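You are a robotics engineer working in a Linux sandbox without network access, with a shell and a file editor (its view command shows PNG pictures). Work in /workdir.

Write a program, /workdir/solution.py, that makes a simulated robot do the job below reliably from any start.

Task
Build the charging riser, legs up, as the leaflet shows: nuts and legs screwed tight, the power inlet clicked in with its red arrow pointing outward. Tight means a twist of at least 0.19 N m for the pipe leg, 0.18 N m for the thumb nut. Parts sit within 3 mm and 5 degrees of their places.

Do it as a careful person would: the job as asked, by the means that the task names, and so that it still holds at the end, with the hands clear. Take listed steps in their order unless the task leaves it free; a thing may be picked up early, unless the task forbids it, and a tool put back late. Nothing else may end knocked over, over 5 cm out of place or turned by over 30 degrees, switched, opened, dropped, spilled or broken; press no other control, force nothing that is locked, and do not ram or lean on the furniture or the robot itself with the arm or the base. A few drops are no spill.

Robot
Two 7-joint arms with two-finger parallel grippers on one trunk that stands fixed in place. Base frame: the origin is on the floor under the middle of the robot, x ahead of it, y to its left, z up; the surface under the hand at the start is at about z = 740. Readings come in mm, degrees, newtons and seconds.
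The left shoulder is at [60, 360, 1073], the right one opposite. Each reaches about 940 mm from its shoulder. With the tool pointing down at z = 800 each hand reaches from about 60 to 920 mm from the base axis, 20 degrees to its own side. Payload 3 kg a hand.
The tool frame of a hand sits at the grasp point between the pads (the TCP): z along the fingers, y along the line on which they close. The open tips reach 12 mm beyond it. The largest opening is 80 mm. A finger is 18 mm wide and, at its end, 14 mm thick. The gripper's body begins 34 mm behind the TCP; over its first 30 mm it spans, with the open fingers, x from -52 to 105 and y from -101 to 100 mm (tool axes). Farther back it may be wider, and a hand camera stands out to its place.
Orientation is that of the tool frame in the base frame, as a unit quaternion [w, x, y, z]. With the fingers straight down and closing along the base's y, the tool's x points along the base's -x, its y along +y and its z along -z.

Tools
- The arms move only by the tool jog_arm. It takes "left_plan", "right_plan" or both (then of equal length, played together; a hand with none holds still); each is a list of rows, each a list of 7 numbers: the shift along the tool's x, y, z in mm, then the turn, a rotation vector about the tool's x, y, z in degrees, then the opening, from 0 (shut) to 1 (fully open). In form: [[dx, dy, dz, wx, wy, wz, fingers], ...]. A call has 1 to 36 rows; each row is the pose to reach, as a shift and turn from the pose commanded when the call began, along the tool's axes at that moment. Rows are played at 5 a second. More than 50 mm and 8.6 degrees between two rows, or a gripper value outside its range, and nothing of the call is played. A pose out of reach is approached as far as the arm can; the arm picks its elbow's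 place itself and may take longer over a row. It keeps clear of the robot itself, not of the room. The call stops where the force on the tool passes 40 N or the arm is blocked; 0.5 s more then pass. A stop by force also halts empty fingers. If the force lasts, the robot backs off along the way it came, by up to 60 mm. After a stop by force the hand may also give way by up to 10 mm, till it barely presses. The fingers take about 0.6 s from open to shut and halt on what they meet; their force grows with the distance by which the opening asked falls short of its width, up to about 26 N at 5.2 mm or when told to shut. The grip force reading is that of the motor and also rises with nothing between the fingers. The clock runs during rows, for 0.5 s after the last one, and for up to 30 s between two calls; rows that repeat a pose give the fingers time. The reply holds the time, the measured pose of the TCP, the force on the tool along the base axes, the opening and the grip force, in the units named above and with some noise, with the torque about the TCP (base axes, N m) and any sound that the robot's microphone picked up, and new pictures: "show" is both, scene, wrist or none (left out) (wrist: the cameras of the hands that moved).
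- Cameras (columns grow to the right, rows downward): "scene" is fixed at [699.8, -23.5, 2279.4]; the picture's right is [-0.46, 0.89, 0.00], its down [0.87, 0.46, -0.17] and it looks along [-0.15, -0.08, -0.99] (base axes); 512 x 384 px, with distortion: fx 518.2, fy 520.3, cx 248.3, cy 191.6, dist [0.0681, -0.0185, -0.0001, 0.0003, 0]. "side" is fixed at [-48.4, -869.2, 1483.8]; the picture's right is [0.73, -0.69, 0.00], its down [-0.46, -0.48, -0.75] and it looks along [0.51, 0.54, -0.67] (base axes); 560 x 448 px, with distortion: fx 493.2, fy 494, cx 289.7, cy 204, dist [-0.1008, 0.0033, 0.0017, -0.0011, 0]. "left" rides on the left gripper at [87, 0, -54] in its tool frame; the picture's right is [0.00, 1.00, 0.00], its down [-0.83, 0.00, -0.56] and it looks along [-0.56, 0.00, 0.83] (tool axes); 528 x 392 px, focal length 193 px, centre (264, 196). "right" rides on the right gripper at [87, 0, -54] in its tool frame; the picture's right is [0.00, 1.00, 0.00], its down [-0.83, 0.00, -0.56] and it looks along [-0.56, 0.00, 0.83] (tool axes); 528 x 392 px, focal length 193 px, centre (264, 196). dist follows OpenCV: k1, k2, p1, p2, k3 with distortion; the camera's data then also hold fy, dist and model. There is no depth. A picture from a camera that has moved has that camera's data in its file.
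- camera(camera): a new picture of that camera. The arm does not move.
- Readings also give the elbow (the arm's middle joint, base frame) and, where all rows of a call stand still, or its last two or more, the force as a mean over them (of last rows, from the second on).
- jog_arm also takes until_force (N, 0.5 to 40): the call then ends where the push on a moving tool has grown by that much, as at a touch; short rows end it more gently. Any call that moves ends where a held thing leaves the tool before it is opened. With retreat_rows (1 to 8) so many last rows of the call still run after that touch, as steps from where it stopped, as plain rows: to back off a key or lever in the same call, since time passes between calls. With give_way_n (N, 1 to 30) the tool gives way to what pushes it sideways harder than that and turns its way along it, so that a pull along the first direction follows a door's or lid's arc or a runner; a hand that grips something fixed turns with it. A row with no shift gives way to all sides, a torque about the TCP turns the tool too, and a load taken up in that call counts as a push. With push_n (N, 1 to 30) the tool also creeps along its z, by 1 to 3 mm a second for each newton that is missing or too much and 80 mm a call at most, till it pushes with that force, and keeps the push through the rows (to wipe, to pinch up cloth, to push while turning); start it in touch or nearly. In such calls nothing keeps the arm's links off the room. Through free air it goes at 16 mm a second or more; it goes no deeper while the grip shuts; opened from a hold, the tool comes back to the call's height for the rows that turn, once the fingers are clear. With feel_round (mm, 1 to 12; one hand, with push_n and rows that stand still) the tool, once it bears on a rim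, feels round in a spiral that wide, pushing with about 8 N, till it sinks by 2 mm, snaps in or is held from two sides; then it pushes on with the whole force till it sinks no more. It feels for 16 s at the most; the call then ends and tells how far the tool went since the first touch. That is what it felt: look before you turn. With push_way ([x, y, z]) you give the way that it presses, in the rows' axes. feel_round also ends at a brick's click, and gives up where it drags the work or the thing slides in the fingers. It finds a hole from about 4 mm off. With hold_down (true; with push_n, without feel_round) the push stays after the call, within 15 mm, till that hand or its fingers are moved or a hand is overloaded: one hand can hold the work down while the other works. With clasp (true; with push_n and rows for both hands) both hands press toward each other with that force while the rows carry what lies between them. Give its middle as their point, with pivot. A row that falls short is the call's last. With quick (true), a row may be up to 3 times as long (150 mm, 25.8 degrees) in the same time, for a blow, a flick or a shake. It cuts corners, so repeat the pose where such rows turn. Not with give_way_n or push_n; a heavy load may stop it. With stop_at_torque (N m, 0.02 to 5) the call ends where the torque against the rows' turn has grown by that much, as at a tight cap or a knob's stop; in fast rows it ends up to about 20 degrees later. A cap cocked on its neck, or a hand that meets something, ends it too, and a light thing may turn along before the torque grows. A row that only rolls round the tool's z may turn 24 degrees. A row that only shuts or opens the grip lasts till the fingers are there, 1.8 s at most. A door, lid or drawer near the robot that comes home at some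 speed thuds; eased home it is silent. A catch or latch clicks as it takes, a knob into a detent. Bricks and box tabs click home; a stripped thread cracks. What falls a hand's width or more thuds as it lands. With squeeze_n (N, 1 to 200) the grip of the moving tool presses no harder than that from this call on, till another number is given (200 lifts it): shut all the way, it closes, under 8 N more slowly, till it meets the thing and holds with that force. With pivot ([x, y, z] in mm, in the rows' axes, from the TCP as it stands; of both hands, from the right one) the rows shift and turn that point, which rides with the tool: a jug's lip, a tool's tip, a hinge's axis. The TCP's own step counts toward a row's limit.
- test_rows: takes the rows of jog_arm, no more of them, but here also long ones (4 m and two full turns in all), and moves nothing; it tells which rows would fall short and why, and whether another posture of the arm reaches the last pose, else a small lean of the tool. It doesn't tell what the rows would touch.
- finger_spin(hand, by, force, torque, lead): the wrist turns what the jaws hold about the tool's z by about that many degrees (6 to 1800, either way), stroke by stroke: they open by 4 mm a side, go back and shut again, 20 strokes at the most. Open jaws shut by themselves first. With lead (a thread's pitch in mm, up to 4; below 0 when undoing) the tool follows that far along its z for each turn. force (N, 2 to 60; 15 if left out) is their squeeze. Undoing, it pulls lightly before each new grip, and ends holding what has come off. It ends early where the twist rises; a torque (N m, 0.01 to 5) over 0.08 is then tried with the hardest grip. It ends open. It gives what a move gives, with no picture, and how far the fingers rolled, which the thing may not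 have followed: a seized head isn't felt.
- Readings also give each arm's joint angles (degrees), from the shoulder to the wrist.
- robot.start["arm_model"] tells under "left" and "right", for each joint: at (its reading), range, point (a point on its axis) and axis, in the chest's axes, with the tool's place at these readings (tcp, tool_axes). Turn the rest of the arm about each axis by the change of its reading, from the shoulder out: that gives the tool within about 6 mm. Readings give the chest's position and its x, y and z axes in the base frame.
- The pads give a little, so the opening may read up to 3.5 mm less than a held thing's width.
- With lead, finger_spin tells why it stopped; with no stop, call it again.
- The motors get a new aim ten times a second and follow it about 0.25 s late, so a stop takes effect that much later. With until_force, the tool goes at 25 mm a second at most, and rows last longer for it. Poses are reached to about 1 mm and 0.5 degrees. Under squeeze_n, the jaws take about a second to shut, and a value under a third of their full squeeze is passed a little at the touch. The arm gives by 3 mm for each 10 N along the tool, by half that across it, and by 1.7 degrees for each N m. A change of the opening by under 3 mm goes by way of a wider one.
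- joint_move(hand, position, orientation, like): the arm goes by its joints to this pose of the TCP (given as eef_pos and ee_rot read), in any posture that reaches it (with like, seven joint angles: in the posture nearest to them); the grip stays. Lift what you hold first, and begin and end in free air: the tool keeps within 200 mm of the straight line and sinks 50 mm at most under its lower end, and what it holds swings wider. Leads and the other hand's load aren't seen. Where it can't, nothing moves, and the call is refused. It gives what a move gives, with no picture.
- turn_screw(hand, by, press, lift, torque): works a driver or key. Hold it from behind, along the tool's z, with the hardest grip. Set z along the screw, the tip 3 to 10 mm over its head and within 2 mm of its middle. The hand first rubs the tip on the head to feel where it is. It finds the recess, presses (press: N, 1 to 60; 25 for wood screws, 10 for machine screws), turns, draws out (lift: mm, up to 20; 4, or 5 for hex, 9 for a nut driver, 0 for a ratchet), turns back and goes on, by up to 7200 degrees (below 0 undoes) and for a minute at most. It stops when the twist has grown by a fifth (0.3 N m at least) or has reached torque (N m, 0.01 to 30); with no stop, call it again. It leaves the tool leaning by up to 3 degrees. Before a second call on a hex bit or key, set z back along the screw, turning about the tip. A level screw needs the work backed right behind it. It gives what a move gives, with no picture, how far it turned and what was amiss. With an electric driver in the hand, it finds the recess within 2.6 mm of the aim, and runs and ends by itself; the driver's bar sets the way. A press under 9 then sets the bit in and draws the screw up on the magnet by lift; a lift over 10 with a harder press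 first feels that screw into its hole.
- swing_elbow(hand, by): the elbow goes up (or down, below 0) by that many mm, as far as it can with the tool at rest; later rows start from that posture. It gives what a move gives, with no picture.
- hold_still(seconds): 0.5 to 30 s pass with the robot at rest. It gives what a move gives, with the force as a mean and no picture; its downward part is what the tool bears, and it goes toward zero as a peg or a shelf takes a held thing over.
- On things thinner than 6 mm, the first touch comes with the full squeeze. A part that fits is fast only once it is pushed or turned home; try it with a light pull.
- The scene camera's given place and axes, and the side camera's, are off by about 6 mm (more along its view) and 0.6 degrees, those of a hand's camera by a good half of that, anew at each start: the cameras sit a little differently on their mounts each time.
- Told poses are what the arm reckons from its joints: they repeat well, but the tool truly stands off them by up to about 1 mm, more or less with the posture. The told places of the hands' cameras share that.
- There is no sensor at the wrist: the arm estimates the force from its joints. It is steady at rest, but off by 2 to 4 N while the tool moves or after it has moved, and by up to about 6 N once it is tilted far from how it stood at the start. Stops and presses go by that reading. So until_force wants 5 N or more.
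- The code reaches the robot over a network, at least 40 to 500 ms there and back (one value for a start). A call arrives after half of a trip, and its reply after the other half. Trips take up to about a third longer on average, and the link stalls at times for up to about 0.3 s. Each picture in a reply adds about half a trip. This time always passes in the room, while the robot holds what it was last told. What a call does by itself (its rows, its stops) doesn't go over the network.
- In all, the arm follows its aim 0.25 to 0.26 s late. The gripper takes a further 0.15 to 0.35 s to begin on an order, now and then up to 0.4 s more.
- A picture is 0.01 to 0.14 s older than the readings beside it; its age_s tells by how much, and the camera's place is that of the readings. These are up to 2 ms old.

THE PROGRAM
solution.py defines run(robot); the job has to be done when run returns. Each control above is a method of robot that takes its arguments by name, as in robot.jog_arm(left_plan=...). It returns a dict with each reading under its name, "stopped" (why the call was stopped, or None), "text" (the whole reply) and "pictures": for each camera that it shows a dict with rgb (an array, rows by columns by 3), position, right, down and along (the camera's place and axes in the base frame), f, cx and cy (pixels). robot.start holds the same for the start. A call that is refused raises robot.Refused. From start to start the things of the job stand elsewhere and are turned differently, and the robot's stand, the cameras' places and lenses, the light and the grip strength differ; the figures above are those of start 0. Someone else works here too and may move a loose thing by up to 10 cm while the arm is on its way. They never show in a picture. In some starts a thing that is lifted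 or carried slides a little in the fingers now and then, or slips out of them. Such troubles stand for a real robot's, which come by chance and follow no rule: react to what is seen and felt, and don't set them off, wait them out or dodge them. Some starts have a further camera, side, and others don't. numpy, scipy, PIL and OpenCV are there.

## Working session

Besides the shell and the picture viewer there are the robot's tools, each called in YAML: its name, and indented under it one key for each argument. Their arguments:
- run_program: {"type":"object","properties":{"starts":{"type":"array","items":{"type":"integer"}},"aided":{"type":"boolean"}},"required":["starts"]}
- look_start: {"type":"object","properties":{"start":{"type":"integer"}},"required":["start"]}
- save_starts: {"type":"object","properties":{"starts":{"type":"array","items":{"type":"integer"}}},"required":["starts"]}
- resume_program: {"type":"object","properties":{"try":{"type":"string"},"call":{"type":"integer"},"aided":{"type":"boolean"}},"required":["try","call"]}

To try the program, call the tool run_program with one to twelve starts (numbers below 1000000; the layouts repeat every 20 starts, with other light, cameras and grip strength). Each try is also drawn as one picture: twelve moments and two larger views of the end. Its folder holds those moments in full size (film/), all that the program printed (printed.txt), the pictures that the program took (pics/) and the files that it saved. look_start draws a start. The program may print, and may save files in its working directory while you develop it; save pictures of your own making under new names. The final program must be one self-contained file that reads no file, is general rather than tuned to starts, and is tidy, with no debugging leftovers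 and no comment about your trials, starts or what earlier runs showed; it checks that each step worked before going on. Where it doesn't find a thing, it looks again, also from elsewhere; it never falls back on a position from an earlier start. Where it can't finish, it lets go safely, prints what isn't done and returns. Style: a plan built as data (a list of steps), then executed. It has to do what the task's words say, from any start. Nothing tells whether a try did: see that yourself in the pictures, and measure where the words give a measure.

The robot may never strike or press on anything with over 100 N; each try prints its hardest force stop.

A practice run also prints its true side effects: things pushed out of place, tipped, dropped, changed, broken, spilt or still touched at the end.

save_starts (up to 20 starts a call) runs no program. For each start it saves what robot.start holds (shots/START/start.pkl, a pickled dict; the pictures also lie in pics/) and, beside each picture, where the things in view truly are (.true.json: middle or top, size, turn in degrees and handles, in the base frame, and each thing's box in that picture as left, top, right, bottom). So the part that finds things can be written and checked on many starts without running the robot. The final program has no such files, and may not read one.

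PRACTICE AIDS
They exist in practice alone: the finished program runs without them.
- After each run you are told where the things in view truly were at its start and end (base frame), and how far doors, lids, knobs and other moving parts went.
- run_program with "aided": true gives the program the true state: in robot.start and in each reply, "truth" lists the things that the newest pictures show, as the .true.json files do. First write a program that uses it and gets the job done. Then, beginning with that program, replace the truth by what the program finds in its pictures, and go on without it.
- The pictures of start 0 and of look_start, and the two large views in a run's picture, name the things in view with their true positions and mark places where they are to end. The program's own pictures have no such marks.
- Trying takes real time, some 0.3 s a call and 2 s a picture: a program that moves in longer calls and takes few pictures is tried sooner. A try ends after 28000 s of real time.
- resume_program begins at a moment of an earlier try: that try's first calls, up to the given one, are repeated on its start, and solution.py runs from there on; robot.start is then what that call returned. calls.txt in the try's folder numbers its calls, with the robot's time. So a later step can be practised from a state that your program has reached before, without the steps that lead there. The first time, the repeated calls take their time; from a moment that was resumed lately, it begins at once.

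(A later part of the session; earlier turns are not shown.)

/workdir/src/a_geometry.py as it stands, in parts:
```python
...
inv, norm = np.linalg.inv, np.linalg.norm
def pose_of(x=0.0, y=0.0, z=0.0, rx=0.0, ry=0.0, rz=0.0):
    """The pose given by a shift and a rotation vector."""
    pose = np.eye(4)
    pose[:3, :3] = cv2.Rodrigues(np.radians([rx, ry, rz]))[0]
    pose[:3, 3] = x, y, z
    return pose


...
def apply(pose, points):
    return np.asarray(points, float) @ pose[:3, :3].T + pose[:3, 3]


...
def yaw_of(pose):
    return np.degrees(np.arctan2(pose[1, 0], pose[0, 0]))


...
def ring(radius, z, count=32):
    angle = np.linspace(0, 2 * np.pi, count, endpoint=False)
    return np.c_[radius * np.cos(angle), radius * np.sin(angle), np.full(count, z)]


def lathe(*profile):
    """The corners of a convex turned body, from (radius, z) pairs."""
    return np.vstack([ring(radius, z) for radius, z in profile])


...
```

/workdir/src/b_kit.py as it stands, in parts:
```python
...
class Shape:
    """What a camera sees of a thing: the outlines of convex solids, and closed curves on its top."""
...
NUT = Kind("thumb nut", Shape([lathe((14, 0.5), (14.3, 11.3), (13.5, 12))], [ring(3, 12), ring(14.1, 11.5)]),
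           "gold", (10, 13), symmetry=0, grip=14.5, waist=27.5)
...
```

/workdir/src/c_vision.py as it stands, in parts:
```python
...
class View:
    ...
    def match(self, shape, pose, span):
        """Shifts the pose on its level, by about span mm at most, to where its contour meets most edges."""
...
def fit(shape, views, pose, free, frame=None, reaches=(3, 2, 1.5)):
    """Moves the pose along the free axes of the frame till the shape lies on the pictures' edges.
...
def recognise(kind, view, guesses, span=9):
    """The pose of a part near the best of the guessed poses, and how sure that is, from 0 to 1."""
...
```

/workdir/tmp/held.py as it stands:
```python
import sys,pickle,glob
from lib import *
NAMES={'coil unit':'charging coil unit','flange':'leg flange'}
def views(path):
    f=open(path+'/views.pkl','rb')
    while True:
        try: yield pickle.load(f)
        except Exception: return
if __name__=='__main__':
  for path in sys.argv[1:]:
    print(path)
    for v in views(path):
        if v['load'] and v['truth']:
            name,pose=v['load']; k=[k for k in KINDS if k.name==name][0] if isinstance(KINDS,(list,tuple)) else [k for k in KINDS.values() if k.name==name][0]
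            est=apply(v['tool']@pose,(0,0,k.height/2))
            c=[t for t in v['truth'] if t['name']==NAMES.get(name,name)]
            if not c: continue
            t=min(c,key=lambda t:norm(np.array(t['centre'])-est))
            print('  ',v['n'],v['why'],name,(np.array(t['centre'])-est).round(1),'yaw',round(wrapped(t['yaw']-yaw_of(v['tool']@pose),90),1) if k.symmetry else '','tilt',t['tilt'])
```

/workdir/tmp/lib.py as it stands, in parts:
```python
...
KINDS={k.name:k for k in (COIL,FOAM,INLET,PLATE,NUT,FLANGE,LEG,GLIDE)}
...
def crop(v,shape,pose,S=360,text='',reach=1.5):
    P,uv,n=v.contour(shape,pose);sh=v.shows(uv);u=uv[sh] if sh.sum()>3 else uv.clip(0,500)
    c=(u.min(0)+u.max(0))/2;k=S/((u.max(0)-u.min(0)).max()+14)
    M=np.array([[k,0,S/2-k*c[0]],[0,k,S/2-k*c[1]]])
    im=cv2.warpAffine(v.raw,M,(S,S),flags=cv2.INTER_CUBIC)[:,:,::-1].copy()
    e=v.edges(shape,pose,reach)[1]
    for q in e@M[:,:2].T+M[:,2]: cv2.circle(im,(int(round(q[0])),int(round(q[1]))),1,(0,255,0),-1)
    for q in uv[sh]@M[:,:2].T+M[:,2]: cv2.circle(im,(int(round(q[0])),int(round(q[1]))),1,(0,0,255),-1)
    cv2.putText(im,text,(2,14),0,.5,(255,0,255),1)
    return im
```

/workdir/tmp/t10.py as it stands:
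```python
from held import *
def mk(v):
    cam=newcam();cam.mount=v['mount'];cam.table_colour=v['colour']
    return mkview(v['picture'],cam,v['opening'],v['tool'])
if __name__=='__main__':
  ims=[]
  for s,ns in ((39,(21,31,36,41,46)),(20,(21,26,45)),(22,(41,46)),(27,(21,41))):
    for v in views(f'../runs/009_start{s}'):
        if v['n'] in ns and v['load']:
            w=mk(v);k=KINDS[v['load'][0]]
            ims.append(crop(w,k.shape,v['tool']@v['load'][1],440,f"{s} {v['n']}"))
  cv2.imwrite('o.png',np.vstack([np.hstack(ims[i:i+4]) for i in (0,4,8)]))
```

```bash
cd /workdir; cat > tr.sh <<'EOF'
#!/bin/bash
# tr.sh run start fromstep tostep [notes]
awk "/STEP $3 /{f=1} /STEP $4 /{f=0} f" runs/$1_start$2/trace.txt | sed 's/ j [-0-9 ]*/ /; s/  */ /g; s/stopped in row //; s/(.* hand): //' | cut -c1-${W:-200}
EOF
chmod +x tr.sh; ./tr.sh 012 39 4 8 | grep "##" | awk '/touch gap/{printf "%s ", $4; next} {print}' | grep -v "## look\|## height" | cut -c1-220
```

```text
## STEP 4 power inlet (-78.45, 0, -13.2)
## grasp power inlet right [ 652.49 -538.87 768.95 0. -0. 15.57] 42.0 True 5.8
## TROUBLE the power inlet is no longer where it was
## grasp power inlet right [ 717.87 -490.94 768.95 0. -0. 14.45] 42.0 True 5.7
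## gripped [-1. -0.34 0.55 -0.23 -0.03 1.19] 0.48
## load [-0.51 0.11 4.35 0. 3.6 0. ] 0.9 [-0.75 0.19] 0.32
## SLID
## board [ 0.07 0.51 -0.38 0. 0. -0.06] 0.87
1.0 ## pushed gap 0.2
## pressed gap 0.4 ['snap']
## board [ 0.09 -0.5 0.22 0. 0. -0.02] 0.87
## seated? [-0.04 0.59 1.25] 0.78 z 0.5 0.71 colour 0.90 match 0.67
## STEP 5 cover plate (0, 0, 0.5)
## grasp cover plate right [ 608.97 -434.24 763.45 -0. -0. -5.82] 72.00000000000003 True 5.4
## gripped [ 1.29 -0.04 0.14 0.01 0.23 0.03] 0.55
## load [-0.15 0.09 0.77 0. -0.18 -0. ] 0.86 [ 0. -0.06] 0.65
## SLID
## board [-0.24 -0.05 0.07 0. 0. 0.09] 0.44
0.6 ## board [ 0.19 -0.01 -0.03 0. 0. -0.1 ] 0.59
## seated? [0.09 0.55 0.08] 0.88 z -0.6 0.88 colour 1.00 match 0.71
## STEP 6 thumb nut (0, -82, 5)
## grasp thumb nut right [469.81 127.69 754.95 0. -0. 60. ] 45.5 True 5.6
## gripped [-2.74 0.05 -0.45 0.04 0.16 0. ] 0.38
## load [ 0.12 -0.01 -0.35 -0. 1.56 0. ] 0.98 [ 0.07 -0. ] 0.83
## board [-0.37 0.42 0.07 0. 0. 0.06] 0.59
12.8 12.7 12.6 12.7 12.8 12.6 12.7 ## load [ 0.63 -0.06 -0.84 0. 0.9 -0. ] 0.91 [-0.34 -0. ] 0.88
## board [-0. -0.06 -0.05 0. 0. 0.01] 0.56
12.5 12.4 12.2 12.0 12.3 11.9 11.9 12.2 12.1 11.9 12.0 12.1 11.8 11.7 11.6 11.7 11.9 ## TROUBLE the thumb nut does not go into its seat
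## set down [ 476. -476. 740.45 -0. -0. -40. ]
## load [ 3.2 0.06 -2.93 0. -0.75 0. ] 0.76 [-1.6 0.13] 0.77
## SLID
## grasp thumb nut right [ 476. -476. 754.95 0. -0. 35. ] 45.5 True 5.1
## gripped [-2.32 0.12 0.04 0.14 -0.07 0. ] 0.32
## load [ 0.51 -0.07 -0.59 0. 2.18 0. ] 0.91 [ 0.23 -0.07] 0.83
## board [0.05 0.01 0.02 0. 0. 0.09] 0.66
12.8 12.8 12.8 12.8 12.9 12.7 12.7 ## load [ 0.7 -0.08 -0.73 0. 1.48 0. ] 0.97 [ 0.05 -0.07] 0.85
## board [-0.04 0.05 -0.11 0. 0. 0.01] 0.65
13.0 12.7 12.9 12.6 12.7 12.6 12.4 12.4 12.3 12.6 12.5 12.3 12.4 12.3 12.5 12.1 12.4 ## TROUBLE the thumb nut does not go into its seat
## set down [ 476. -476. 740.45 -0. -0. -60. ]
## load [ 2.63 0. -2.44 0. 0.21 -0. ] 0.75 [-1.01 0.08] 0.74
## grasp thumb nut right [ 476. -476. 754.95 0. -0. 30. ] 45.5 True 5.1
## gripped [-0.14 0.09 0.34 0.22 0.06 -0. ] 0.3
## load [-6.02 0.08 3.93 -0. -0.73 -0. ] 0.83 [ 0.75 -0.11] 0.69
## board [ 0.42 -0.16 0.19 0. 0. -0.16] 0.68
10.5 ## stroke 109 109 False [-0.59 0.91]
## stroke 249 357 False [0.01 0.21]
## stroke 252 609 False [0.11 0.31]
## stroke 251 860 False [-0.19 0.41]
## stroke 251 1112 False [0.41 0.11]
## stroke 252 1363 False [0.21 0.01]
## stroke 251 1615 False [0.11 0.21]
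## stroke 253 1867 False [0.11 0.01]
## stroke 254 2121 False [ 0.61 -0.19]
## stroke 80 2201 True [-0.29 0.51]
## stroke 11 2212 True [0.21 0.21]
## board [ 0.24 -0.03 0.04 0. 0. 0.03] 0.56
## seated? [ 1.25 1.36 -0. ] 0.47 z 4.5 0.84 colour 1.00 match 0.90
## STEP 7 thumb nut (0, 82, 5)
## grasp thumb nut left [626.47 368.89 754.95 -0. -0. -75. ] 45.5 True 8.8
## gripped [-1.23 -0.06 -0.35 -0. -0. 0. ] 0.34
## load [ 0.39 -0.03 -0.48 0. 1.71 0. ] 0.88 [ 0.11 -0.01] 0.88
## board [-0.79 0.43 -0.07 0. 0. -0.19] 0.63
12.7 12.7 12.6 12.6 12.6 12.6 12.7 ## load [ 0.2 -0.07 -0.3 -0. 1.01 -0. ] 0.91 [-0. -0.07] 0.88
## board [-0.34 0.1 -0.12 0. 0. 0.01] 0.65
12.7 12.6 12.6 12.5 12.7 12.4 12.5 12.4 12.4 12.4 12.3 12.2 12.2 12.3 12.5 12.2 12.1 ## TROUBLE the thumb nut does not go into its seat
## set down [476. 132. 740.45 -0. 0. 40. ]
## load [ 2.17 -0.05 -2.27 0. 0.41 0. ] 0.8 [-0.94 0. ] 0.83
## grasp thumb nut left [476. 132. 754.95 -0. -0. -35. ] 45.5 True 5.0
## gripped [-2.54 -0.07 -0.46 -0.03 -0.11 -0. ] 0.33
## load [ 0.46 0.06 -0.43 -0. 1.18 -0. ] 0.88 [0.19 0.06] 0.89
## board [-0.31 -0.17 -0.06 0. 0. -0.11] 0.53
13.0 12.8 12.7 12.6 12.6 12.6 12.6 ## load [ 0.81 -0.04 -0.82 0. 0.6 -0. ] 0.88 [-0.15 -0.07] 0.88
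## board [0.38 0.02 0.08 0. 0. 0.07] 0.55
12.4 12.4 12.3 12.4 12.4 12.3 12.4 12.4 12.5 12.4 12.2 12.3 12.4 12.3 12.5 12.2 12.2 ## TROUBLE the thumb nut does not go into its seat
## set down [476. 132. 740.45 0. -0. 40. ]
## load [ 2.04 0.03 -1.92 -0. 0.12 0. ] 0.83 [-0.66 0.08] 0.81
## grasp thumb nut left [476. 132. 754.95 -0. -0. -35. ] 45.5 True 5.0
## gripped [ 0.63 -0.09 -0.46 -0.07 0.14 0. ] 0.32
## load [-6.37 -0.02 5.23 0. -4.22 0. ] 0.76 [ 0.8 -0.03] 0.73
## board [0.15 0.1 0.23 0. 0. 0.06] 0.51
10.2 ## stroke 181 181 False [ 0.1 -0.31]
## stroke 246 426 False [-0.3 -0.11]
## stroke 247 673 False [-0.5 0.19]
## stroke 248 921 False [-0.5 -0.01]
## stroke 247 1168 False [-0.6 -0.11]
## stroke 247 1415 False [ 0.6 -0.61]
## stroke 246 1661 False [-0. -0.31]
## stroke 246 1907 False [-0.1 -0.51]
## stroke 246 2153 False [-0. -0.51]
## stroke 52 2205 True [ 0.8 -0.31]
## stroke 11 2216 True [ 1.2 -0.31]
## board [ 0.41 -0.28 -0.17 0. 0. -0.18] 0.55
## seated? [ 2.47 1.48 -0. ] 0.86 z 3.5 0.84 colour 1.00 match 0.88
```

```bash
cd /workdir && ./tr.sh 012 35 0 8 | grep "##" | awk '/touch gap/{printf "%s ", $4; next} {print}' | grep -v "## look\|## height" | cut -c1-220
```

```text
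## STEP 0 coil unit (0, -33, -23)
## grasp coil unit right [ 459.22 -482.1 757.84 0. -0. 62.13] 67.8 True 5.9
## gripped [ 0.4 -0.36 0.35 0.2 0.12 -0.22] 0.42
## load [-1.86 -0.29 1.42 0. 0.63 0. ] 0.79 [-0.03 -0.13] 0.75
## board [ 0.07 0.18 0.19 0. 0. -0.03] 0.75
0.1 ## board [-0.54 0.12 0.02 0. 0. -0.02] 0.97
## seated? [-0.73 0.58 -0.68] 0.55 z 0.4 0.44 colour 0.93 match 0.45
## STEP 1 coil unit (0, 33, -23)
## grasp coil unit right [ 322.68 -447.39 757.84 6.35 23.43 -29.87] 67.80000000000001 False 60.4
## gripped [-0.13 0.22 0. -0.18 0.02 -0.11] 0.44
## set down [ 444. -460. 740.34 -0. -0. 80. ]
## load [-6.09 -0.66 3.34 0. 4.19 0. ] 0.14 [ 0.05 -0.01] 0.64
## grasp coil unit right [ 444. -460. 757.84 -0. -0. -10. ] 67.80000000000001 True 6.2
## gripped [ 1.22 -0.22 -0.15 -0.1 0.12 -0.75] 0.41
## load [-1.22 0.75 0.88 0. 1.36 -0. ] 0.89 [0.1 0.85] 0.8
## board [ 1. -0.05 -0.39 0. 0. 0.16] 0.88
0.1 ## board [-0.21 0. 0.25 0. 0. -0.1 ] 0.96
## seated? [-0.61 0.21 -0.24] 0.52 z 0.5 0.45 colour 0.94 match 0.43
## STEP 2 foam pad (0, -33, -8)
## grasp foam pad right [ 564.03 -478.58 754.84 0. -0. 46.95] 67.0 True 5.7
## gripped [ 0.47 -0.12 -0.04 -0.09 0.21 0.42] 0.58
## load [-1.22 -0.11 0.88 0. 0.25 -0. ] 0.9 [-0.13 -0.16] 0.89
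## board [-0.43 -0.1 -0.01 0. 0. -0.01] 0.72
8.0 8.3 8.6 8.7 0.3 ## board [-0.3 -0.1 0.39 0. 0. 0.1 ] 0.97
## seated? [-0.66 0.37 -0.04] 0.74 z 4.9 0.57 colour 1.00 match 0.85
## STEP 3 foam pad (0, 33, -8)
## grasp foam pad right [ 629.19 -325.85 754.84 0. -0. 26.38] 67.0 True 14.6
## gripped [ 0.03 0.58 -0.34 0.14 -0.09 -0. ] 0.0
## load [-0.88 -0.65 0.98 0. 0.91 0. ] 0.9 [ 0.45 -0.67] 0.86
## board [ 0.68 0.12 -0.19 0. 0. -0.06] 0.88
-0.4 ## board [-0.1 -0.12 0.03 0. 0. 0.01] 0.96
## seated? [1.38 0.39 0.07] 0.75 z 5.7 0.48 colour 1.00 match 0.86
## STEP 4 power inlet (-78.45, 0, -13.2)
## grasp power inlet right [ 674.58 -451.01 768.84 -0. -0. -32.81] 52.0 True 6.7
## gripped [-0.08 0.02 0.96 -0.19 0.17 -0.68] 0.52
## load [-0.57 0.06 -0.02 -0. 1.81 0. ] 0.95 [-0.09 0.04] 0.84
## board [ 0.33 0.97 -0.05 0. 0. -0.16] 0.84
12.3 14.0 13.2 1.0 ## pushed gap 0.1
## pressed gap 0.2 ['snap']
## board [ 0.03 -0.12 -0.1 0. 0. -0.01] 0.74
## seated? [-0.48 -0.26 -0.17] 0.78 z 0.7 0.75 colour 0.76 match 0.61
## STEP 5 cover plate (0, 0, 0.5)
## grasp cover plate right [ 508.22 -333.47 763.34 -0. -0. -5.48] 72.00000000000003 True 5.5
## gripped [ 0.5 0.02 -0.04 -0.11 0.12 0.11] 0.25
## load [ 0.97 -0.08 0.83 -0. -0.22 -0. ] 0.84 [ 0.01 -0.08] 0.52
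## SLID
## board [-0.49 -1.19 -0. 0. 0. 0.13] 0.41
0.6 ## board [-0.11 0.28 0.13 0. 0. 0. ] 0.58
## seated? [0.17 0.21 0.24] 0.75 z 1.0 0.64 colour 0.69 match 0.61
## STEP 6 thumb nut (0, -82, 5)
## grasp thumb nut right [434.73 252.26 754.84 0. -0. 60. ] 45.5 True 7.7
## gripped [-3.32 0.03 0.45 -0.1 -0.06 -0. ] 0.26
## load [ 0.84 -0.03 -0.53 -0. 1.3 -0. ] 0.95 [ 0.48 -0.02] 0.91
## board [-0.54 0.12 -0.27 0. 0. -0.07] 0.5
12.3 12.0 12.1 12.1 11.9 11.9 11.9 ## load [ 1.16 -0.05 -0.61 0. -0.85 0. ] 0.99 [ 0.05 -0.04] 0.87
## board [-0.22 -0.18 0.27 0. 0. 0.02] 0.51
11.6 11.6 11.5 11.6 11.6 11.5 11.4 11.7 11.4 11.4 11.5 11.6 11.7 11.3 11.2 11.1 11.3 ## TROUBLE the thumb nut does not go into its seat
## set down [ 620. -412. 740.34 -0. -0. -20. ]
## load [ 2.57 0.07 -1.95 0. -2.13 -0. ] 0.79 [-0.63 0.07] 0.8
## grasp thumb nut right [ 620. -412. 754.84 0. -0. 40. ] 45.5 True 5.2
## gripped [-2.45 0.12 -0.05 -0.11 -0.04 -0. ] 0.29
## load [ 0.35 -0.09 -0.37 0. 1.78 0. ] 0.94 [ 0.32 -0.14] 0.85
## board [0.11 0.19 0.09 0. 0. 0.02] 0.5
12.3 12.2 12.4 12.4 12.2 12.2 12.2 ## load [ 0.02 -0.13 -0.19 -0. 1.19 -0. ] 0.91 [ 0.07 -0.14] 0.92
## board [ 0.14 0.55 -0.37 0. 0. -0.03] 0.49
12.4 12.4 12.4 12.4 12.4 12.5 12.4 12.3 12.5 12.5 12.3 12.3 12.3 12.3 12.1 12.3 12.1 ## TROUBLE the thumb nut does not go into its seat
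## set down [ 620. -412. 740.34 -0. -0. -20. ]
## load [ 1.3 0.03 -1.6 0. 0.7 -0. ] 0.82 [-0.75 0.06] 0.77
## grasp thumb nut right [ 620. -412. 754.84 0. -0. 40. ] 45.5 True 5.2
## gripped [-1.44 0.02 -0.54 -0.15 0.07 -0. ] 0.29
## load [-0.31 -0.02 0.12 0. 1.86 -0. ] 0.89 [ 0.28 -0.05] 0.87
## board [-0.15 -0.31 0.12 0. 0. -0.01] 0.46
13.1 13.1 12.7 12.7 12.7 12.5 12.4 ## load [-0.09 0.01 -0.34 0. 1.17 0. ] 0.94 [-0.28 -0.01] 0.92
## board [ 0.08 -0.38 0.26 0. 0. 0.13] 0.48
12.3 12.2 12.1 12.0 12.1 12.0 12.0 11.8 11.7 11.7 11.8 11.8 11.8 11.9 11.7 11.4 11.7 ## TROUBLE the thumb nut does not go into its seat
## set down [ 620. -412. 740.34 -0. -0. -20. ]
## load [ 1.3 -0.03 -1.92 0. -0.05 0. ] 0.81 [-1.41 0.01] 0.82
## SLID
## grasp thumb nut right [ 620. -412. 754.84 0. -0. 40. ] 45.5 True 5.2
## gripped [ 1.89 0.04 -0.15 -0.11 -0.04 -0. ] 0.27
## load [-7.24 0. 4.53 -0. -0.5 -0. ] 0.83 [ 0.18 -0.09] 0.66
## board [-0.15 0.07 -0.38 0. 0. -0.05] 0.52
16.0 14.0 13.9 14.0 10.0 ## stroke 123 123 False [0.75 0.27]
## stroke 236 359 False [0.35 0.47]
## stroke 239 598 False [-0.05 0.87]
## stroke 238 835 False [-0.05 0.97]
## stroke 239 1074 False [-0.25 1.17]
## stroke 238 1312 False [-0.15 0.97]
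## stroke 238 1549 False [0.15 1.07]
## stroke 237 1787 False [-0.25 1.07]
## stroke 237 2024 False [-0.05 1.07]
## stroke 190 2214 True [0.05 1.07]
## stroke 23 2236 True [0.05 0.97]
## board [ 0.16 0.47 0.09 0. 0. -0.34] 0.6
## seated? [-2.91 0.02 0. ] 0.86 z 3.8 0.82 colour 1.00 match 0.86
## STEP 7 thumb nut (0, 82, 5)
## grasp thumb nut left [608.08 235.66 754.84 0. -0. 60. ] 45.5 True 11.5
## gripped [ 3.12 0.3 -1.46 -0.02 0.26 0. ] 0.31
## load [ 4.1 0.25 -2.88 0. 2.18 0. ] 0.78 [-0.09 -0.03] 0.83
## board [ 0.32 0.25 1.17 0. 0. -0.33] 0.54
16.4 16.4 16.5 15.7 11.0 11.1 15.7 ## load [-7.08 -0.46 4.34 -0. -0.73 -0. ] 0.84 [-0.14 -0.13] 0.81
## board [ 0.57 0.58 -0.06 0. 0. -0.1 ] 0.55
16.1 16.5 16.9 16.1 15.5 15.6 15.7 16.1 16.2 16.3 16.3 10.8 10.8 15.8 16.0 16.6 16.7 ## TROUBLE the thumb nut does not go into its seat
## set down [700. 212. 740.34 -0. -0. -80. ]
## load [-7.63 -0.53 5.19 -0. -4.61 -0. ] 0.76 [0.33 0.09] 0.67
## grasp thumb nut left [700. 212. 754.84 -0. -0. -50. ] 45.5 True 4.8
## gripped [ 0.6 0.2 0.07 0.15 0.06 -0. ] 0.32
## load [-6.33 -0.26 3.93 -0. 0.4 0. ] 0.92 [0.1 0.09] 0.67
## board [-0.91 0.9 -0.32 0. 0. 0.23] 0.61
11.1 15.2 10.7 10.9 10.8 10.9 11.0 ## load [-5.75 -0.31 3.9 0. -1.16 0. ] 0.83 [0.44 0.05] 0.78
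## board [0.05 0.27 0.18 0. 0. 0.05] 0.59
14.8 14.3 13.6 9.5 ## stroke 179 179 False [-1.53 1.47]
## stroke 245 425 False [-1.03 0.67]
## stroke 246 670 False [-1.23 0.87]
## stroke 246 917 False [-1.43 0.87]
## stroke 245 1161 False [-1.53 1.07]
## stroke 247 1408 False [-0.93 0.47]
## stroke 246 1654 False [-0.73 0.37]
## stroke 246 1900 False [-1.33 0.67]
## stroke 246 2146 False [-0.93 0.47]
## stroke 245 2391 False [-0.43 0.67]
## stroke 246 2638 False [0.37 1.37]
## stroke 246 2883 False [0.67 1.67]
## stroke 245 3129 False [0.47 1.27]
## stroke 247 3376 False [0.57 1.07]
## TROUBLE the thumb nut does not come tight
```

```bash
cd /workdir && ./tr.sh 012 39 6 7 | grep " view " | tr '\n' ';'; echo; ./tr.sh 012 35 6 8 | grep " view " | tr '\n' ';'; cd tmp; cat > show.py <<'EOF'
# show.py run start kind n,n,n [S] : crops round the TCP
from t10 import *
run,s,kind=sys.argv[1:4];ns=list(map(int,sys.argv[4].split(',')));S=int(sys.argv[5]) if len(sys.argv)>5 else 400
k=[x for x in KINDS.values() if kind in x.name][0];ims=[]
for v in views(f'../runs/{run}_start{s}'):
    if v['n'] in ns:
        w=mk(v)
        if v['load']: pose=v['tool']@v['load'][1]
        else:
            z=v['tool'][2,3]-k.grip-{'seat':55,'pick_up':0}.get(v['why'],45 if v['tool'][2,3]-k.grip<830 else 110)
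            pose=recognise(k,w,[pose_of(*v['tool'][:2,3],z,rz=yaw_of(v['tool'])+a) for a in (0,90,180,270)])[0]
        ims.append(crop(w,k.shape,pose,S,f"{s} {v['n']} {v['why']}"))
while len(ims)%4: ims.append(ims[0]*0)
cv2.imwrite('o.png',np.vstack([np.hstack(ims[i:i+4]) for i in range(0,len(ims),4)]))
EOF
sed -i 's/max()+14)/max()*1.25+14)/' lib.py; python show.py 012 39 nut 52,53,54,55,58,59,60,61,65,66,67,68 380
```

```text
151 view 52 look_at;153 view 53 look_at;157 view 54 pick_up;160 view 55 check_load;183 view 56 check_load;238 view 57 check_load;244 view 58 look_at;246 view 59 look_at;250 view 60 pick_up;253 view 61 check_load;276 view 62 check_load;331 view 63 check_load;337 view 64 look_at;339 view 65 look_at;343 view 66 pick_up;346 view 67 check_load;384 view 68 seat;
182 view 52 look_at;184 view 53 look_at;188 view 54 pick_up;191 view 55 check_load;214 view 56 check_load;269 view 57 check_load;275 view 58 look_at;277 view 59 look_at;281 view 60 pick_up;284 view 61 check_load;307 view 62 check_load;362 view 63 check_load;368 view 64 look_at;370 view 65 look_at;374 view 66 pick_up;377 view 67 check_load;400 view 68 check_load;455 view 69 check_load;461 view 70 look_at;463 view 71 look_at;467 view 72 pick_up;470 view 73 check_load;520 view 74 seat;523 view 75 look_at;525 view 76 look_at;529 view 77 pick_up;532 view 78 check_load;555 view 79 check_load;610 view 80 check_load;616 view 81 look_at;618 view 82 look_at;622 view 83 pick_up;625 view 84 check_load;648 view 85 check_load;
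```

View /workdir/tmp/o.png

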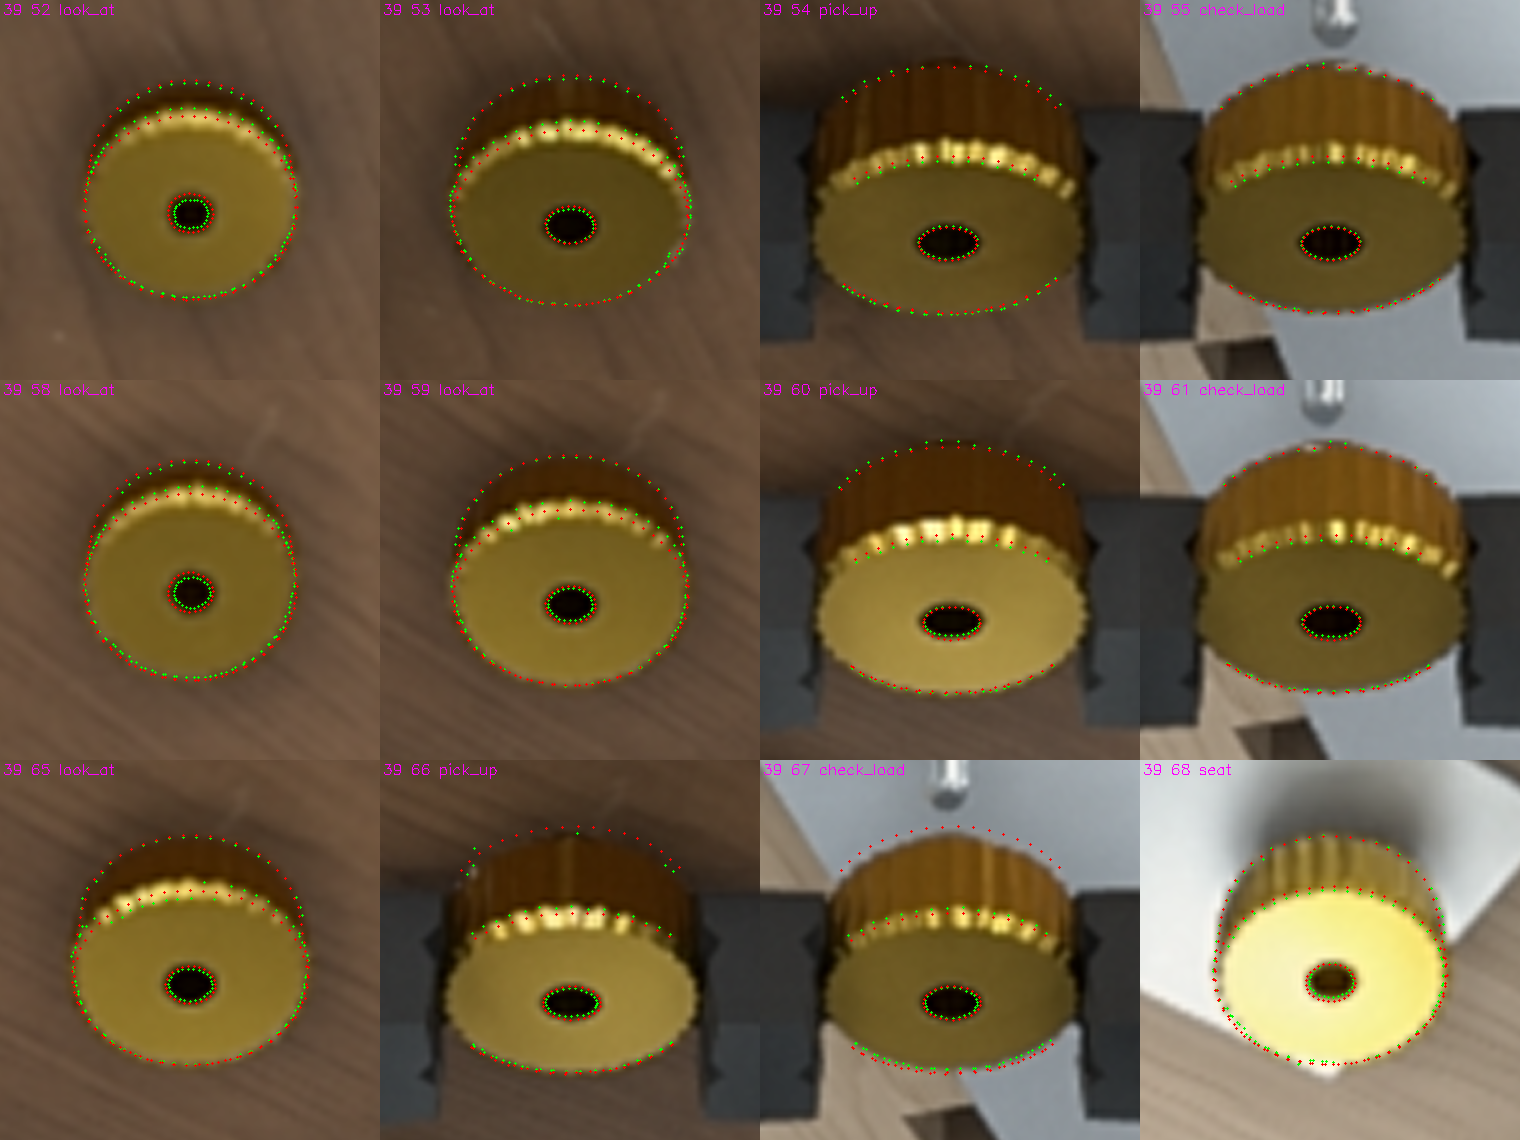

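```bash
cd /workdir/tmp && cat > t11.py <<'EOF'
from t10 import *
def get(run,s): return {v['n']:v for v in views(f'../runs/{run}_start{s}')}
def tri(rays):
    A=sum(np.eye(3)-np.outer(d,d) for o,d in rays);b=sum((np.eye(3)-np.outer(d,d))@o for o,d in rays)
    return np.linalg.solve(A,b)
if __name__=='__main__':
  HOLE=Shape([],[ring(2.8,12)])
  for s,firsts in ((39,(52,58,64,69,75,81)),(35,(52,58,64,70,75,81))):
    D=get('012',s)
    for f in firsts:
        rays=[]
        for n in (f,f+1,f+2):
            w=mk(D[n]);p=recognise(NUT,w,[pose_of(*D[f+2]['tool'][:2,3],740.4)])[0]
            p=fit(HOLE,[w],p,[X,Y])[0];c=apply(p,(0,0,12));o=w.pose[:3,3];rays.append((o,(c-o)/norm(c-o)))
        a,b=tri(rays[:2]),tri(rays)
        print(s,f,a[2].round(1),b[2].round(1),apply(inv(D[f+2]['tool']),b))
EOF
python t11.py; cd ..; for s in 39 35; do ./tr.sh 012 $s 6 8 | grep "## height"; done
```

```text
39 52 755.4 755.6 [ 2.73 -0.03 -1.13]
39 58 755.8 755.7 [ 3.35  0.43 -0.72]
39 64 756.3 756.2 [-0.   -0.22  2.87]
39 69 756.5 755.8 [ 3.97 -0.35 -1.25]
39 75 754.8 755.5 [ 2.56  0.27 -1.04]
39 81 755.4 755.4 [0.07 0.08 2.61]
35 52 756.0 756.4 [ 3.18  0.38 -1.06]
35 58 755.3 755.9 [ 3.42  0.16 -1.14]
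35 64 754.3 755.0 [ 3.15  0.08 -0.74]
35 70 756.2 755.5 [-0.45  0.1   3.46]
35 75 758.4 756.7 [-0.35  0.21  2.86]
35 81 757.1 756.8 [-0.09  0.17  3.07]
## height [-1.23 -2.47 3.06 0. 0. 0. ] 0.81
## height [-0.77 -3.03 3.46 0. 0. -0. ] 0.84
## height [ 0.06 -3.51 3.8 0. 0. -0. ] 0.82
## height [-0.8 2.69 3.5 0. 0. 0. ] 0.81
## height [-0.63 2.63 3.14 0. 0. -0. ] 0.81
## height [-0.86 2.83 3.51 0. -0. 0. ] 0.81
## height [-2.05 -3.3 3.18 0. 0. 0. ] 0.71
## height [-1.47 -2.38 3.33 0. -0. -0. ] 0.68
## height [-1.36 -2.22 3.11 0. 0. 0. ] 0.68
## height [-1.92 -3.34 4.31 0. 0. 0. ] 0.72
## height [-2.7 -4.91 6.21 0. 0. 0. ] 0.72
## height [-4.06 -2.13 4.99 0. 0. -0. ] 0.81
```

```bash
cd /workdir/tmp && cat > t12.py <<'EOF'
from t11 import *
def nut(p):
    r0,z0,r1,z1,r2,z2,rh=p
    return Shape([lathe((r0,z0),(r1,z1),(r2,z2))],[ring(rh,z2),ring(r2,z2)])
p=np.array([13.6,3.7,13.7,14.3,13.0,15.2,2.7]);sets=[]
for s,firsts in ((39,(52,58,64,69,75,81)),(35,(52,58,64,70))):
    D=get('012',s)
    for f in firsts:
        ws=[mk(D[n]) for n in (f,f+1,f+2)]
        pose=ws[1].match(nut(p),pose_of(*D[f+2]['tool'][:2,3],740.4),9)[1]
        sets.append((ws,pose))
def score(p):
    t=0
    for ws,pose in sets:
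        for w in ws:
            q,a=fit(nut(p),[w],pose,[X,Y],reaches=(3,1.5));t+=a
    return t/len(sets)/3
def joint(p):
    return np.array([(lambda q,a:(q[2,3]-740.4,a))(*fit(nut(p),ws,pose,[X,Y,Z])) for ws,pose in sets]).T
best=score(p);print(best,joint(p))
for it in range(2):
  for i in (0,1,2,3,4,6):
    for d in (.2,-.2):
        while True:
            q=p.copy();q[i]+=d*(2 if i in(1,3) else 1);s=score(q)
            if s>best+.002: best,p=s,q
            else: break
  print(best,p)
print(joint(p))
EOF
time python t12.py; cd ..; ./tr.sh 012 35 7 8 | tail -42 | cut -c1-150;  ./tr.sh 012 39 7 8 | tail -22 | cut -c1-250
```

```text
0.8247752138757597 [[ 0.07  0.18  0.62  0.12  0.2   0.09  0.53  0.18 -0.51 -0.12]
 [ 0.89  0.85  0.86  0.84  0.84  0.83  0.74  0.74  0.71  0.73]]
0.8643416853553164 [13.2  3.7 13.7 14.3 13.2 15.2  2.5]
0.8692420366631018 [13.2  3.7 13.9 14.3 13.2 15.2  2.5]
[[ 0.2   0.19  0.77  0.2   0.26  0.13  0.94  0.26 -0.42 -0.11]
 [ 0.87  0.88  0.87  0.88  0.88  0.88  0.73  0.79  0.76  0.78]]
672 938.6 l jog n=13 stop_=0.28 533.1 53.1 796.4 y133.6 t0.2 F -2 2 0 tw-0.01 o26.7 
## stroke 245 1161 False [-1.53 1.07]
673 940.2 l jog n=1 533.0 53.1 796.5 y133.4 t0.2 F 1 -2 -3 tw-0.07 o34.8 
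674 943.0 l jog n=11 535.0 52.6 796.0 y19.6 t0.4 F 1 -2 -3 tw-0.16 o34.8 
675 946.7 l jog n=13 stop_=0.28 533.7 52.5 795.3 y133.1 t0.1 F -4 0 1 tw-0.21 o26.7 
## stroke 247 1408 False [-0.93 0.47]
676 948.3 l jog n=1 533.6 52.5 795.3 y133.1 t0.1 F -1 -2 -2 tw-0.13 o34.8 
677 951.1 l jog n=11 534.3 52.4 794.7 y19.3 t0.4 F 0 -2 -2 tw-0.13 o34.8 
678 954.7 l jog n=13 stop_=0.28 533.9 52.4 794.3 y133.3 t0.3 F -1 -1 1 tw-0.17 o26.7 
## stroke 246 1654 False [-0.73 0.37]
679 956.1 l jog n=1 533.9 52.2 793.3 y133.3 t0.3 F 1 -3 -2 tw-0.15 o34.8 
680 959.1 l jog n=11 534.4 51.9 793.1 y18.3 t0.4 F -1 -3 -2 tw-0.13 o34.8 
681 962.9 l jog n=13 stop_=0.28 533.3 52.7 792.8 y132.4 t0.1 F -4 1 -2 tw-0.18 o26.7 
## stroke 246 1900 False [-1.33 0.67]
682 964.6 l jog n=1 533.3 52.6 792.9 y132.2 t0.1 F 0 -3 -2 tw-0.15 o34.8 
683 967.4 l jog n=11 534.4 52.6 792.0 y19.3 t0.4 F 0 -3 -2 tw-0.12 o34.8 
684 971.0 l jog n=13 stop_=0.28 533.7 52.5 791.5 y132.9 t0.3 F -1 0 -2 tw-0.20 o27.0 
## stroke 246 2146 False [-0.93 0.47]
685 972.2 l jog n=1 534.6 51.9 791.6 y132.9 t0.3 F 0 -2 -2 tw-0.15 o35.1 
686 975.1 l jog n=11 533.8 51.8 792.0 y18.4 t0.4 F -1 -3 -2 tw-0.12 o35.1 
687 979.5 l jog n=13 stop_=0.28 534.2 52.7 791.3 y133.2 t0.3 F 0 -2 -1 tw-0.03 o27.5 
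## stroke 245 2391 False [-0.43 0.67]
688 980.7 l jog n=1 534.1 52.6 791.3 y133.2 t0.3 F -1 -2 -1 tw-0.10 o34.5 
689 983.5 l jog n=11 534.3 51.9 790.9 y18.6 t0.3 F 1 -3 -2 tw-0.13 o34.5 
690 988.0 l jog n=13 stop_=0.28 535.0 53.4 791.2 y132.4 t0.2 F 2 1 -1 tw-0.04 o27.5 
## stroke 246 2638 False [0.37 1.37]
691 989.6 l jog n=1 535.0 53.4 791.2 y132.4 t0.2 F 0 -3 -2 tw-0.16 o34.5 
692 992.4 l jog n=11 534.8 52.7 790.9 y19.0 t0.3 F 0 -3 -2 tw-0.16 o34.5 
693 997.2 l jog n=13 stop_=0.28 535.3 53.7 791.2 y133.3 t0.4 F 3 3 -2 tw-0.02 o27.8 
## stroke 246 2883 False [0.67 1.67]
694 998.8 l jog n=1 534.0 51.6 791.2 y133.3 t0.3 F 0 -2 -1 tw-0.12 o34.5 
695 1001.6 l jog n=11 534.3 51.9 791.4 y18.4 t0.5 F 0 -3 -1 tw-0.10 o34.5 
696 1006.5 l jog n=13 stop_=0.28 535.1 53.3 791.0 y133.0 t0.3 F 1 1 -3 tw-0.05 o27.8 
## stroke 245 3129 False [0.47 1.27]
697 1008.1 l jog n=1 535.1 53.3 791.0 y133.0 t0.3 F 0 -2 -3 tw-0.16 o34.5 
698 1010.9 l jog n=11 534.2 52.3 790.8 y18.8 t0.1 F 0 -1 -2 tw-0.22 o34.5 
699 1015.7 l jog n=13 stop_=0.28 535.2 53.1 791.5 y132.1 t0.1 F 3 -1 -1 tw-0.08 o27.8 
## stroke 247 3376 False [0.57 1.07]
## TROUBLE the thumb nut does not come tight
700 1016.5 l jog n=1 535.2 53.1 791.5 y132.1 t0.1 F 1 1 -1 tw-0.10 o27.5 
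701 1018.1 l jog n=5 535.6 50.9 829.7 y132.2 t0.7 F -1 -3 -1 tw-0.09 o0.0 5 the held thing left the tool; 
702 1018.9 l jog n=1 535.7 50.8 829.8 y132.2 t0.6 F 0 -3 -1 tw-0.14 o0.0 
605 843.9 l jog n=11 634.9 -50.0 792.9 y33.7 t0.5 F 0 0 1 tw0.01 o35.0 
606 847.9 l jog n=13 stop_=0.28 634.2 -50.3 792.2 y147.6 t0.1 F -1 -2 0 tw-0.02 o27.2 
## stroke 246 1907 False [-0.1 -0.51]
607 849.1 l jog n=1 635.0 -49.5 792.4 y147.7 t0.1 F 0 0 1 tw-0.07 o34.2 
608 851.9 l jog n=11 635.5 -50.5 792.1 y34.2 t0.6 F 0 0 0 tw-0.03 o34.2 
609 855.4 l jog n=13 stop_=0.28 634.3 -50.3 791.0 y147.8 t0.1 F -2 0 1 tw-0.02 o27.2 
## stroke 246 2153 False [-0. -0.51]
610 856.6 l jog n=1 635.2 -49.4 791.2 y147.8 t0.1 F 0 1 0 tw-0.09 o34.2 
611 859.4 l jog n=11 635.2 -49.8 790.9 y34.0 t0.5 F 0 0 0 tw-0.01 o34.2 
612 861.3 l jog n=13 stop_=0.28 635.1 -50.1 790.7 y-18.1 t0.1 F 1 2 0 tw0.29 o27.0 6 the torque grew by the amount asked; 
## stroke 52 2205 True [ 0.8 -0.31]
613 862.5 l jog n=1 635.1 -50.1 790.7 y-18.1 t0.1 F 1 0 0 tw0.01 o35.0 
614 863.7 l jog n=3 635.0 -50.3 790.8 y51.4 t0.3 F 0 0 0 tw-0.01 o35.0 
615 865.5 l jog n=14 stop_=0.28 635.5 -50.1 790.3 y40.7 t0.1 F 0 -1 0 tw0.05 o26.8 4 the torque grew by the amount asked; 
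## stroke 11 2216 True [ 1.2 -0.31]
616 866.9 l jog n=4 635.5 -50.0 790.2 y25.0 t0.1 F 0 0 1 tw0.40 o26.8 
617 868.1 l jog n=3 635.5 -50.0 790.2 y24.7 t0.1 F 2 -2 0 tw-0.00 o26.8 
618 869.2 l jog n=1 635.3 -49.7 790.1 y24.2 t0.1 F 0 1 -1 tw-0.04 o40.8 
619 870.6 l jog n=4 635.1 -49.7 845.0 y24.2 t0.1 F 0 0 -1 tw0.05 o40.8 
620 view 85 seat
## board [ 0.41 -0.28 -0.17 0. 0. -0.18] 0.55
## seated? [ 2.47 1.48 -0. ] 0.86 z 3.5 0.84 colour 1.00 match 0.88
real	0m11.003s
user	0m9.667s
sys	0m0.538s
```

```bash
cd /workdir; W=260 ./tr.sh 012 39 8 12 | grep -v "## look\|## height" | awk '/STEP 11/{f=1} f||/##/'; cd tmp; python held.py ../runs/012_start39 | tail -12
```

```text
## STEP 8 flange (52, -160, 0)
## grasp flange right [ 445.52 -211.54 761.45 0. -0. 60. ] 56 True 7.8
## gripped [-0.01 0.01 -0.55 0. -0. 0. ] 0.43
## load [-1.57 -0.07 1.12 -0. 1.27 0. ] 0.69 [-0.63 -0.01] 0.68
## board [-0. -0.38 0.3 0. 0. 0.29] 0.58
## touch gap 0.8 rest 0 entry 25 [0 0 0]
## board [ 0.15 0.29 -0.09 0. 0. -0.08] 0.72
## seated? [ 0.7 -0.21 -0. ] 0.84 z -1.9 0.53 colour 0.86 match 0.76
## STEP 9 flange (-52, -160, 0)
## grasp flange right [ 427.39 -381.65 761.45 0. -0. 45. ] 56 True 4.4
## gripped [ 0.14 0.03 0.15 0.11 0.04 -0. ] 0.46
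## load [ 0.64 -0.05 1.9 -0. 0.06 -0. ] 0.63 [-0.02 0.05] 0.68
## board [-0.23 0.07 -0.29 0. 0. 0.03] 0.57
## touch gap 1.2 rest 0 entry 25 [0 0 0]
## board [-0.36 0.15 -0.05 0. 0. 0.04] 0.61
## seated? [ 0.23 0.31 -0. ] 0.9 z 0.5 0.85 colour 0.83 match 0.80
## STEP 10 flange (52, 160, 0)
## grasp flange right [467.35 -66.23 761.45 0. -0. 75. ] 56 True 4.8
## gripped [-0.84 0.1 -0.25 -0.16 0.02 -0. ] 0.4
## load [ 0.45 -0.07 1.72 0. -0.15 0. ] 0.67 [-0.69 -0.09] 0.75
## board [ 1.04 -0.44 0.37 0. 0. -0.09] 0.61
## touch gap 0.6 rest 0 entry 25 [0 0 0]
## board [-0.2 -0.19 0.11 0. 0. -0.03] 0.8
## seated? [0.19 0.3 0. ] 0.88 z 0.5 0.83 colour 0.87 match 0.76
## STEP 11 flange (-52, 160, 0)
## grasp flange right [485.98 36.76 761.45 0. -0. 90. ] 46 True 4.3
672 954.9 r jog n=8 485.8 36.6 871.7 y90.1 t0.3 F 0 -1 0 tw0.02 o45.6 
673 view 101 look_at
674 956.9 r jog n=5 486.4 36.2 806.2 y90.0 t0.3 F -1 0 0 tw0.04 o45.6 
675 view 102 look_at
676 958.0 r jog n=1 486.5 35.7 786.4 y90.0 t0.3 F -1 -1 0 tw0.08 o45.6 
677 960.6 r jog n=10 until=8 486.0 36.0 761.7 y90.0 t0.3 F -1 -2 2 tw-0.06 o45.6 
678 961.8 r jog n=1 486.0 35.9 761.8 y90.0 t0.4 F -1 -3 1 tw0.00 o37.0 
679 view 103 pick_up
## gripped [-0.97 0.09 0.35 0.16 0.32 -0. ] 0.44
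680 963.1 r jog n=3 486.2 35.7 791.4 y90.0 t0.3 F -1 -1 -4 tw0.07 o37.0 
681 965.6 r jog n=6 591.2 31.1 832.9 y84.0 t0.1 F -1 -3 -1 tw0.13 o0.0 6 the held thing left the tool; 
## TROUBLE the flange slipped out of the fingers
682 966.4 r jog n=1 591.2 31.1 832.9 y84.0 t0.1 F -1 -3 -1 tw0.13 o0.0 1 the held thing left the tool; 
683 967.2 r jog n=1 591.2 31.1 832.9 y84.0 t0.1 F -1 -3 -1 tw0.15 o0.0 
../runs/012_start39
   21 check_load coil unit [ 0.3  1.1 -0.3] yaw -0.1 tilt 0
   26 check_load coil unit [-0.2  1.2 -1.3] yaw 0.6 tilt 0
   31 check_load foam pad [ 0.4  1.4 -0.1] yaw -0.1 tilt 0
   36 check_load foam pad [ 0.8  1.8 -0.7] yaw -0.2 tilt 0
   50 check_load cover plate [-0.2  1.6 -0.3] yaw -0.3 tilt 0
   89 check_load flange [ 0.2  0.3 -0.1] yaw  tilt 0
   94 check_load flange [ 0.  -0.1  0.1] yaw  tilt 0
   99 check_load flange [ 0.2 -0.2 -0.7] yaw  tilt 0
```

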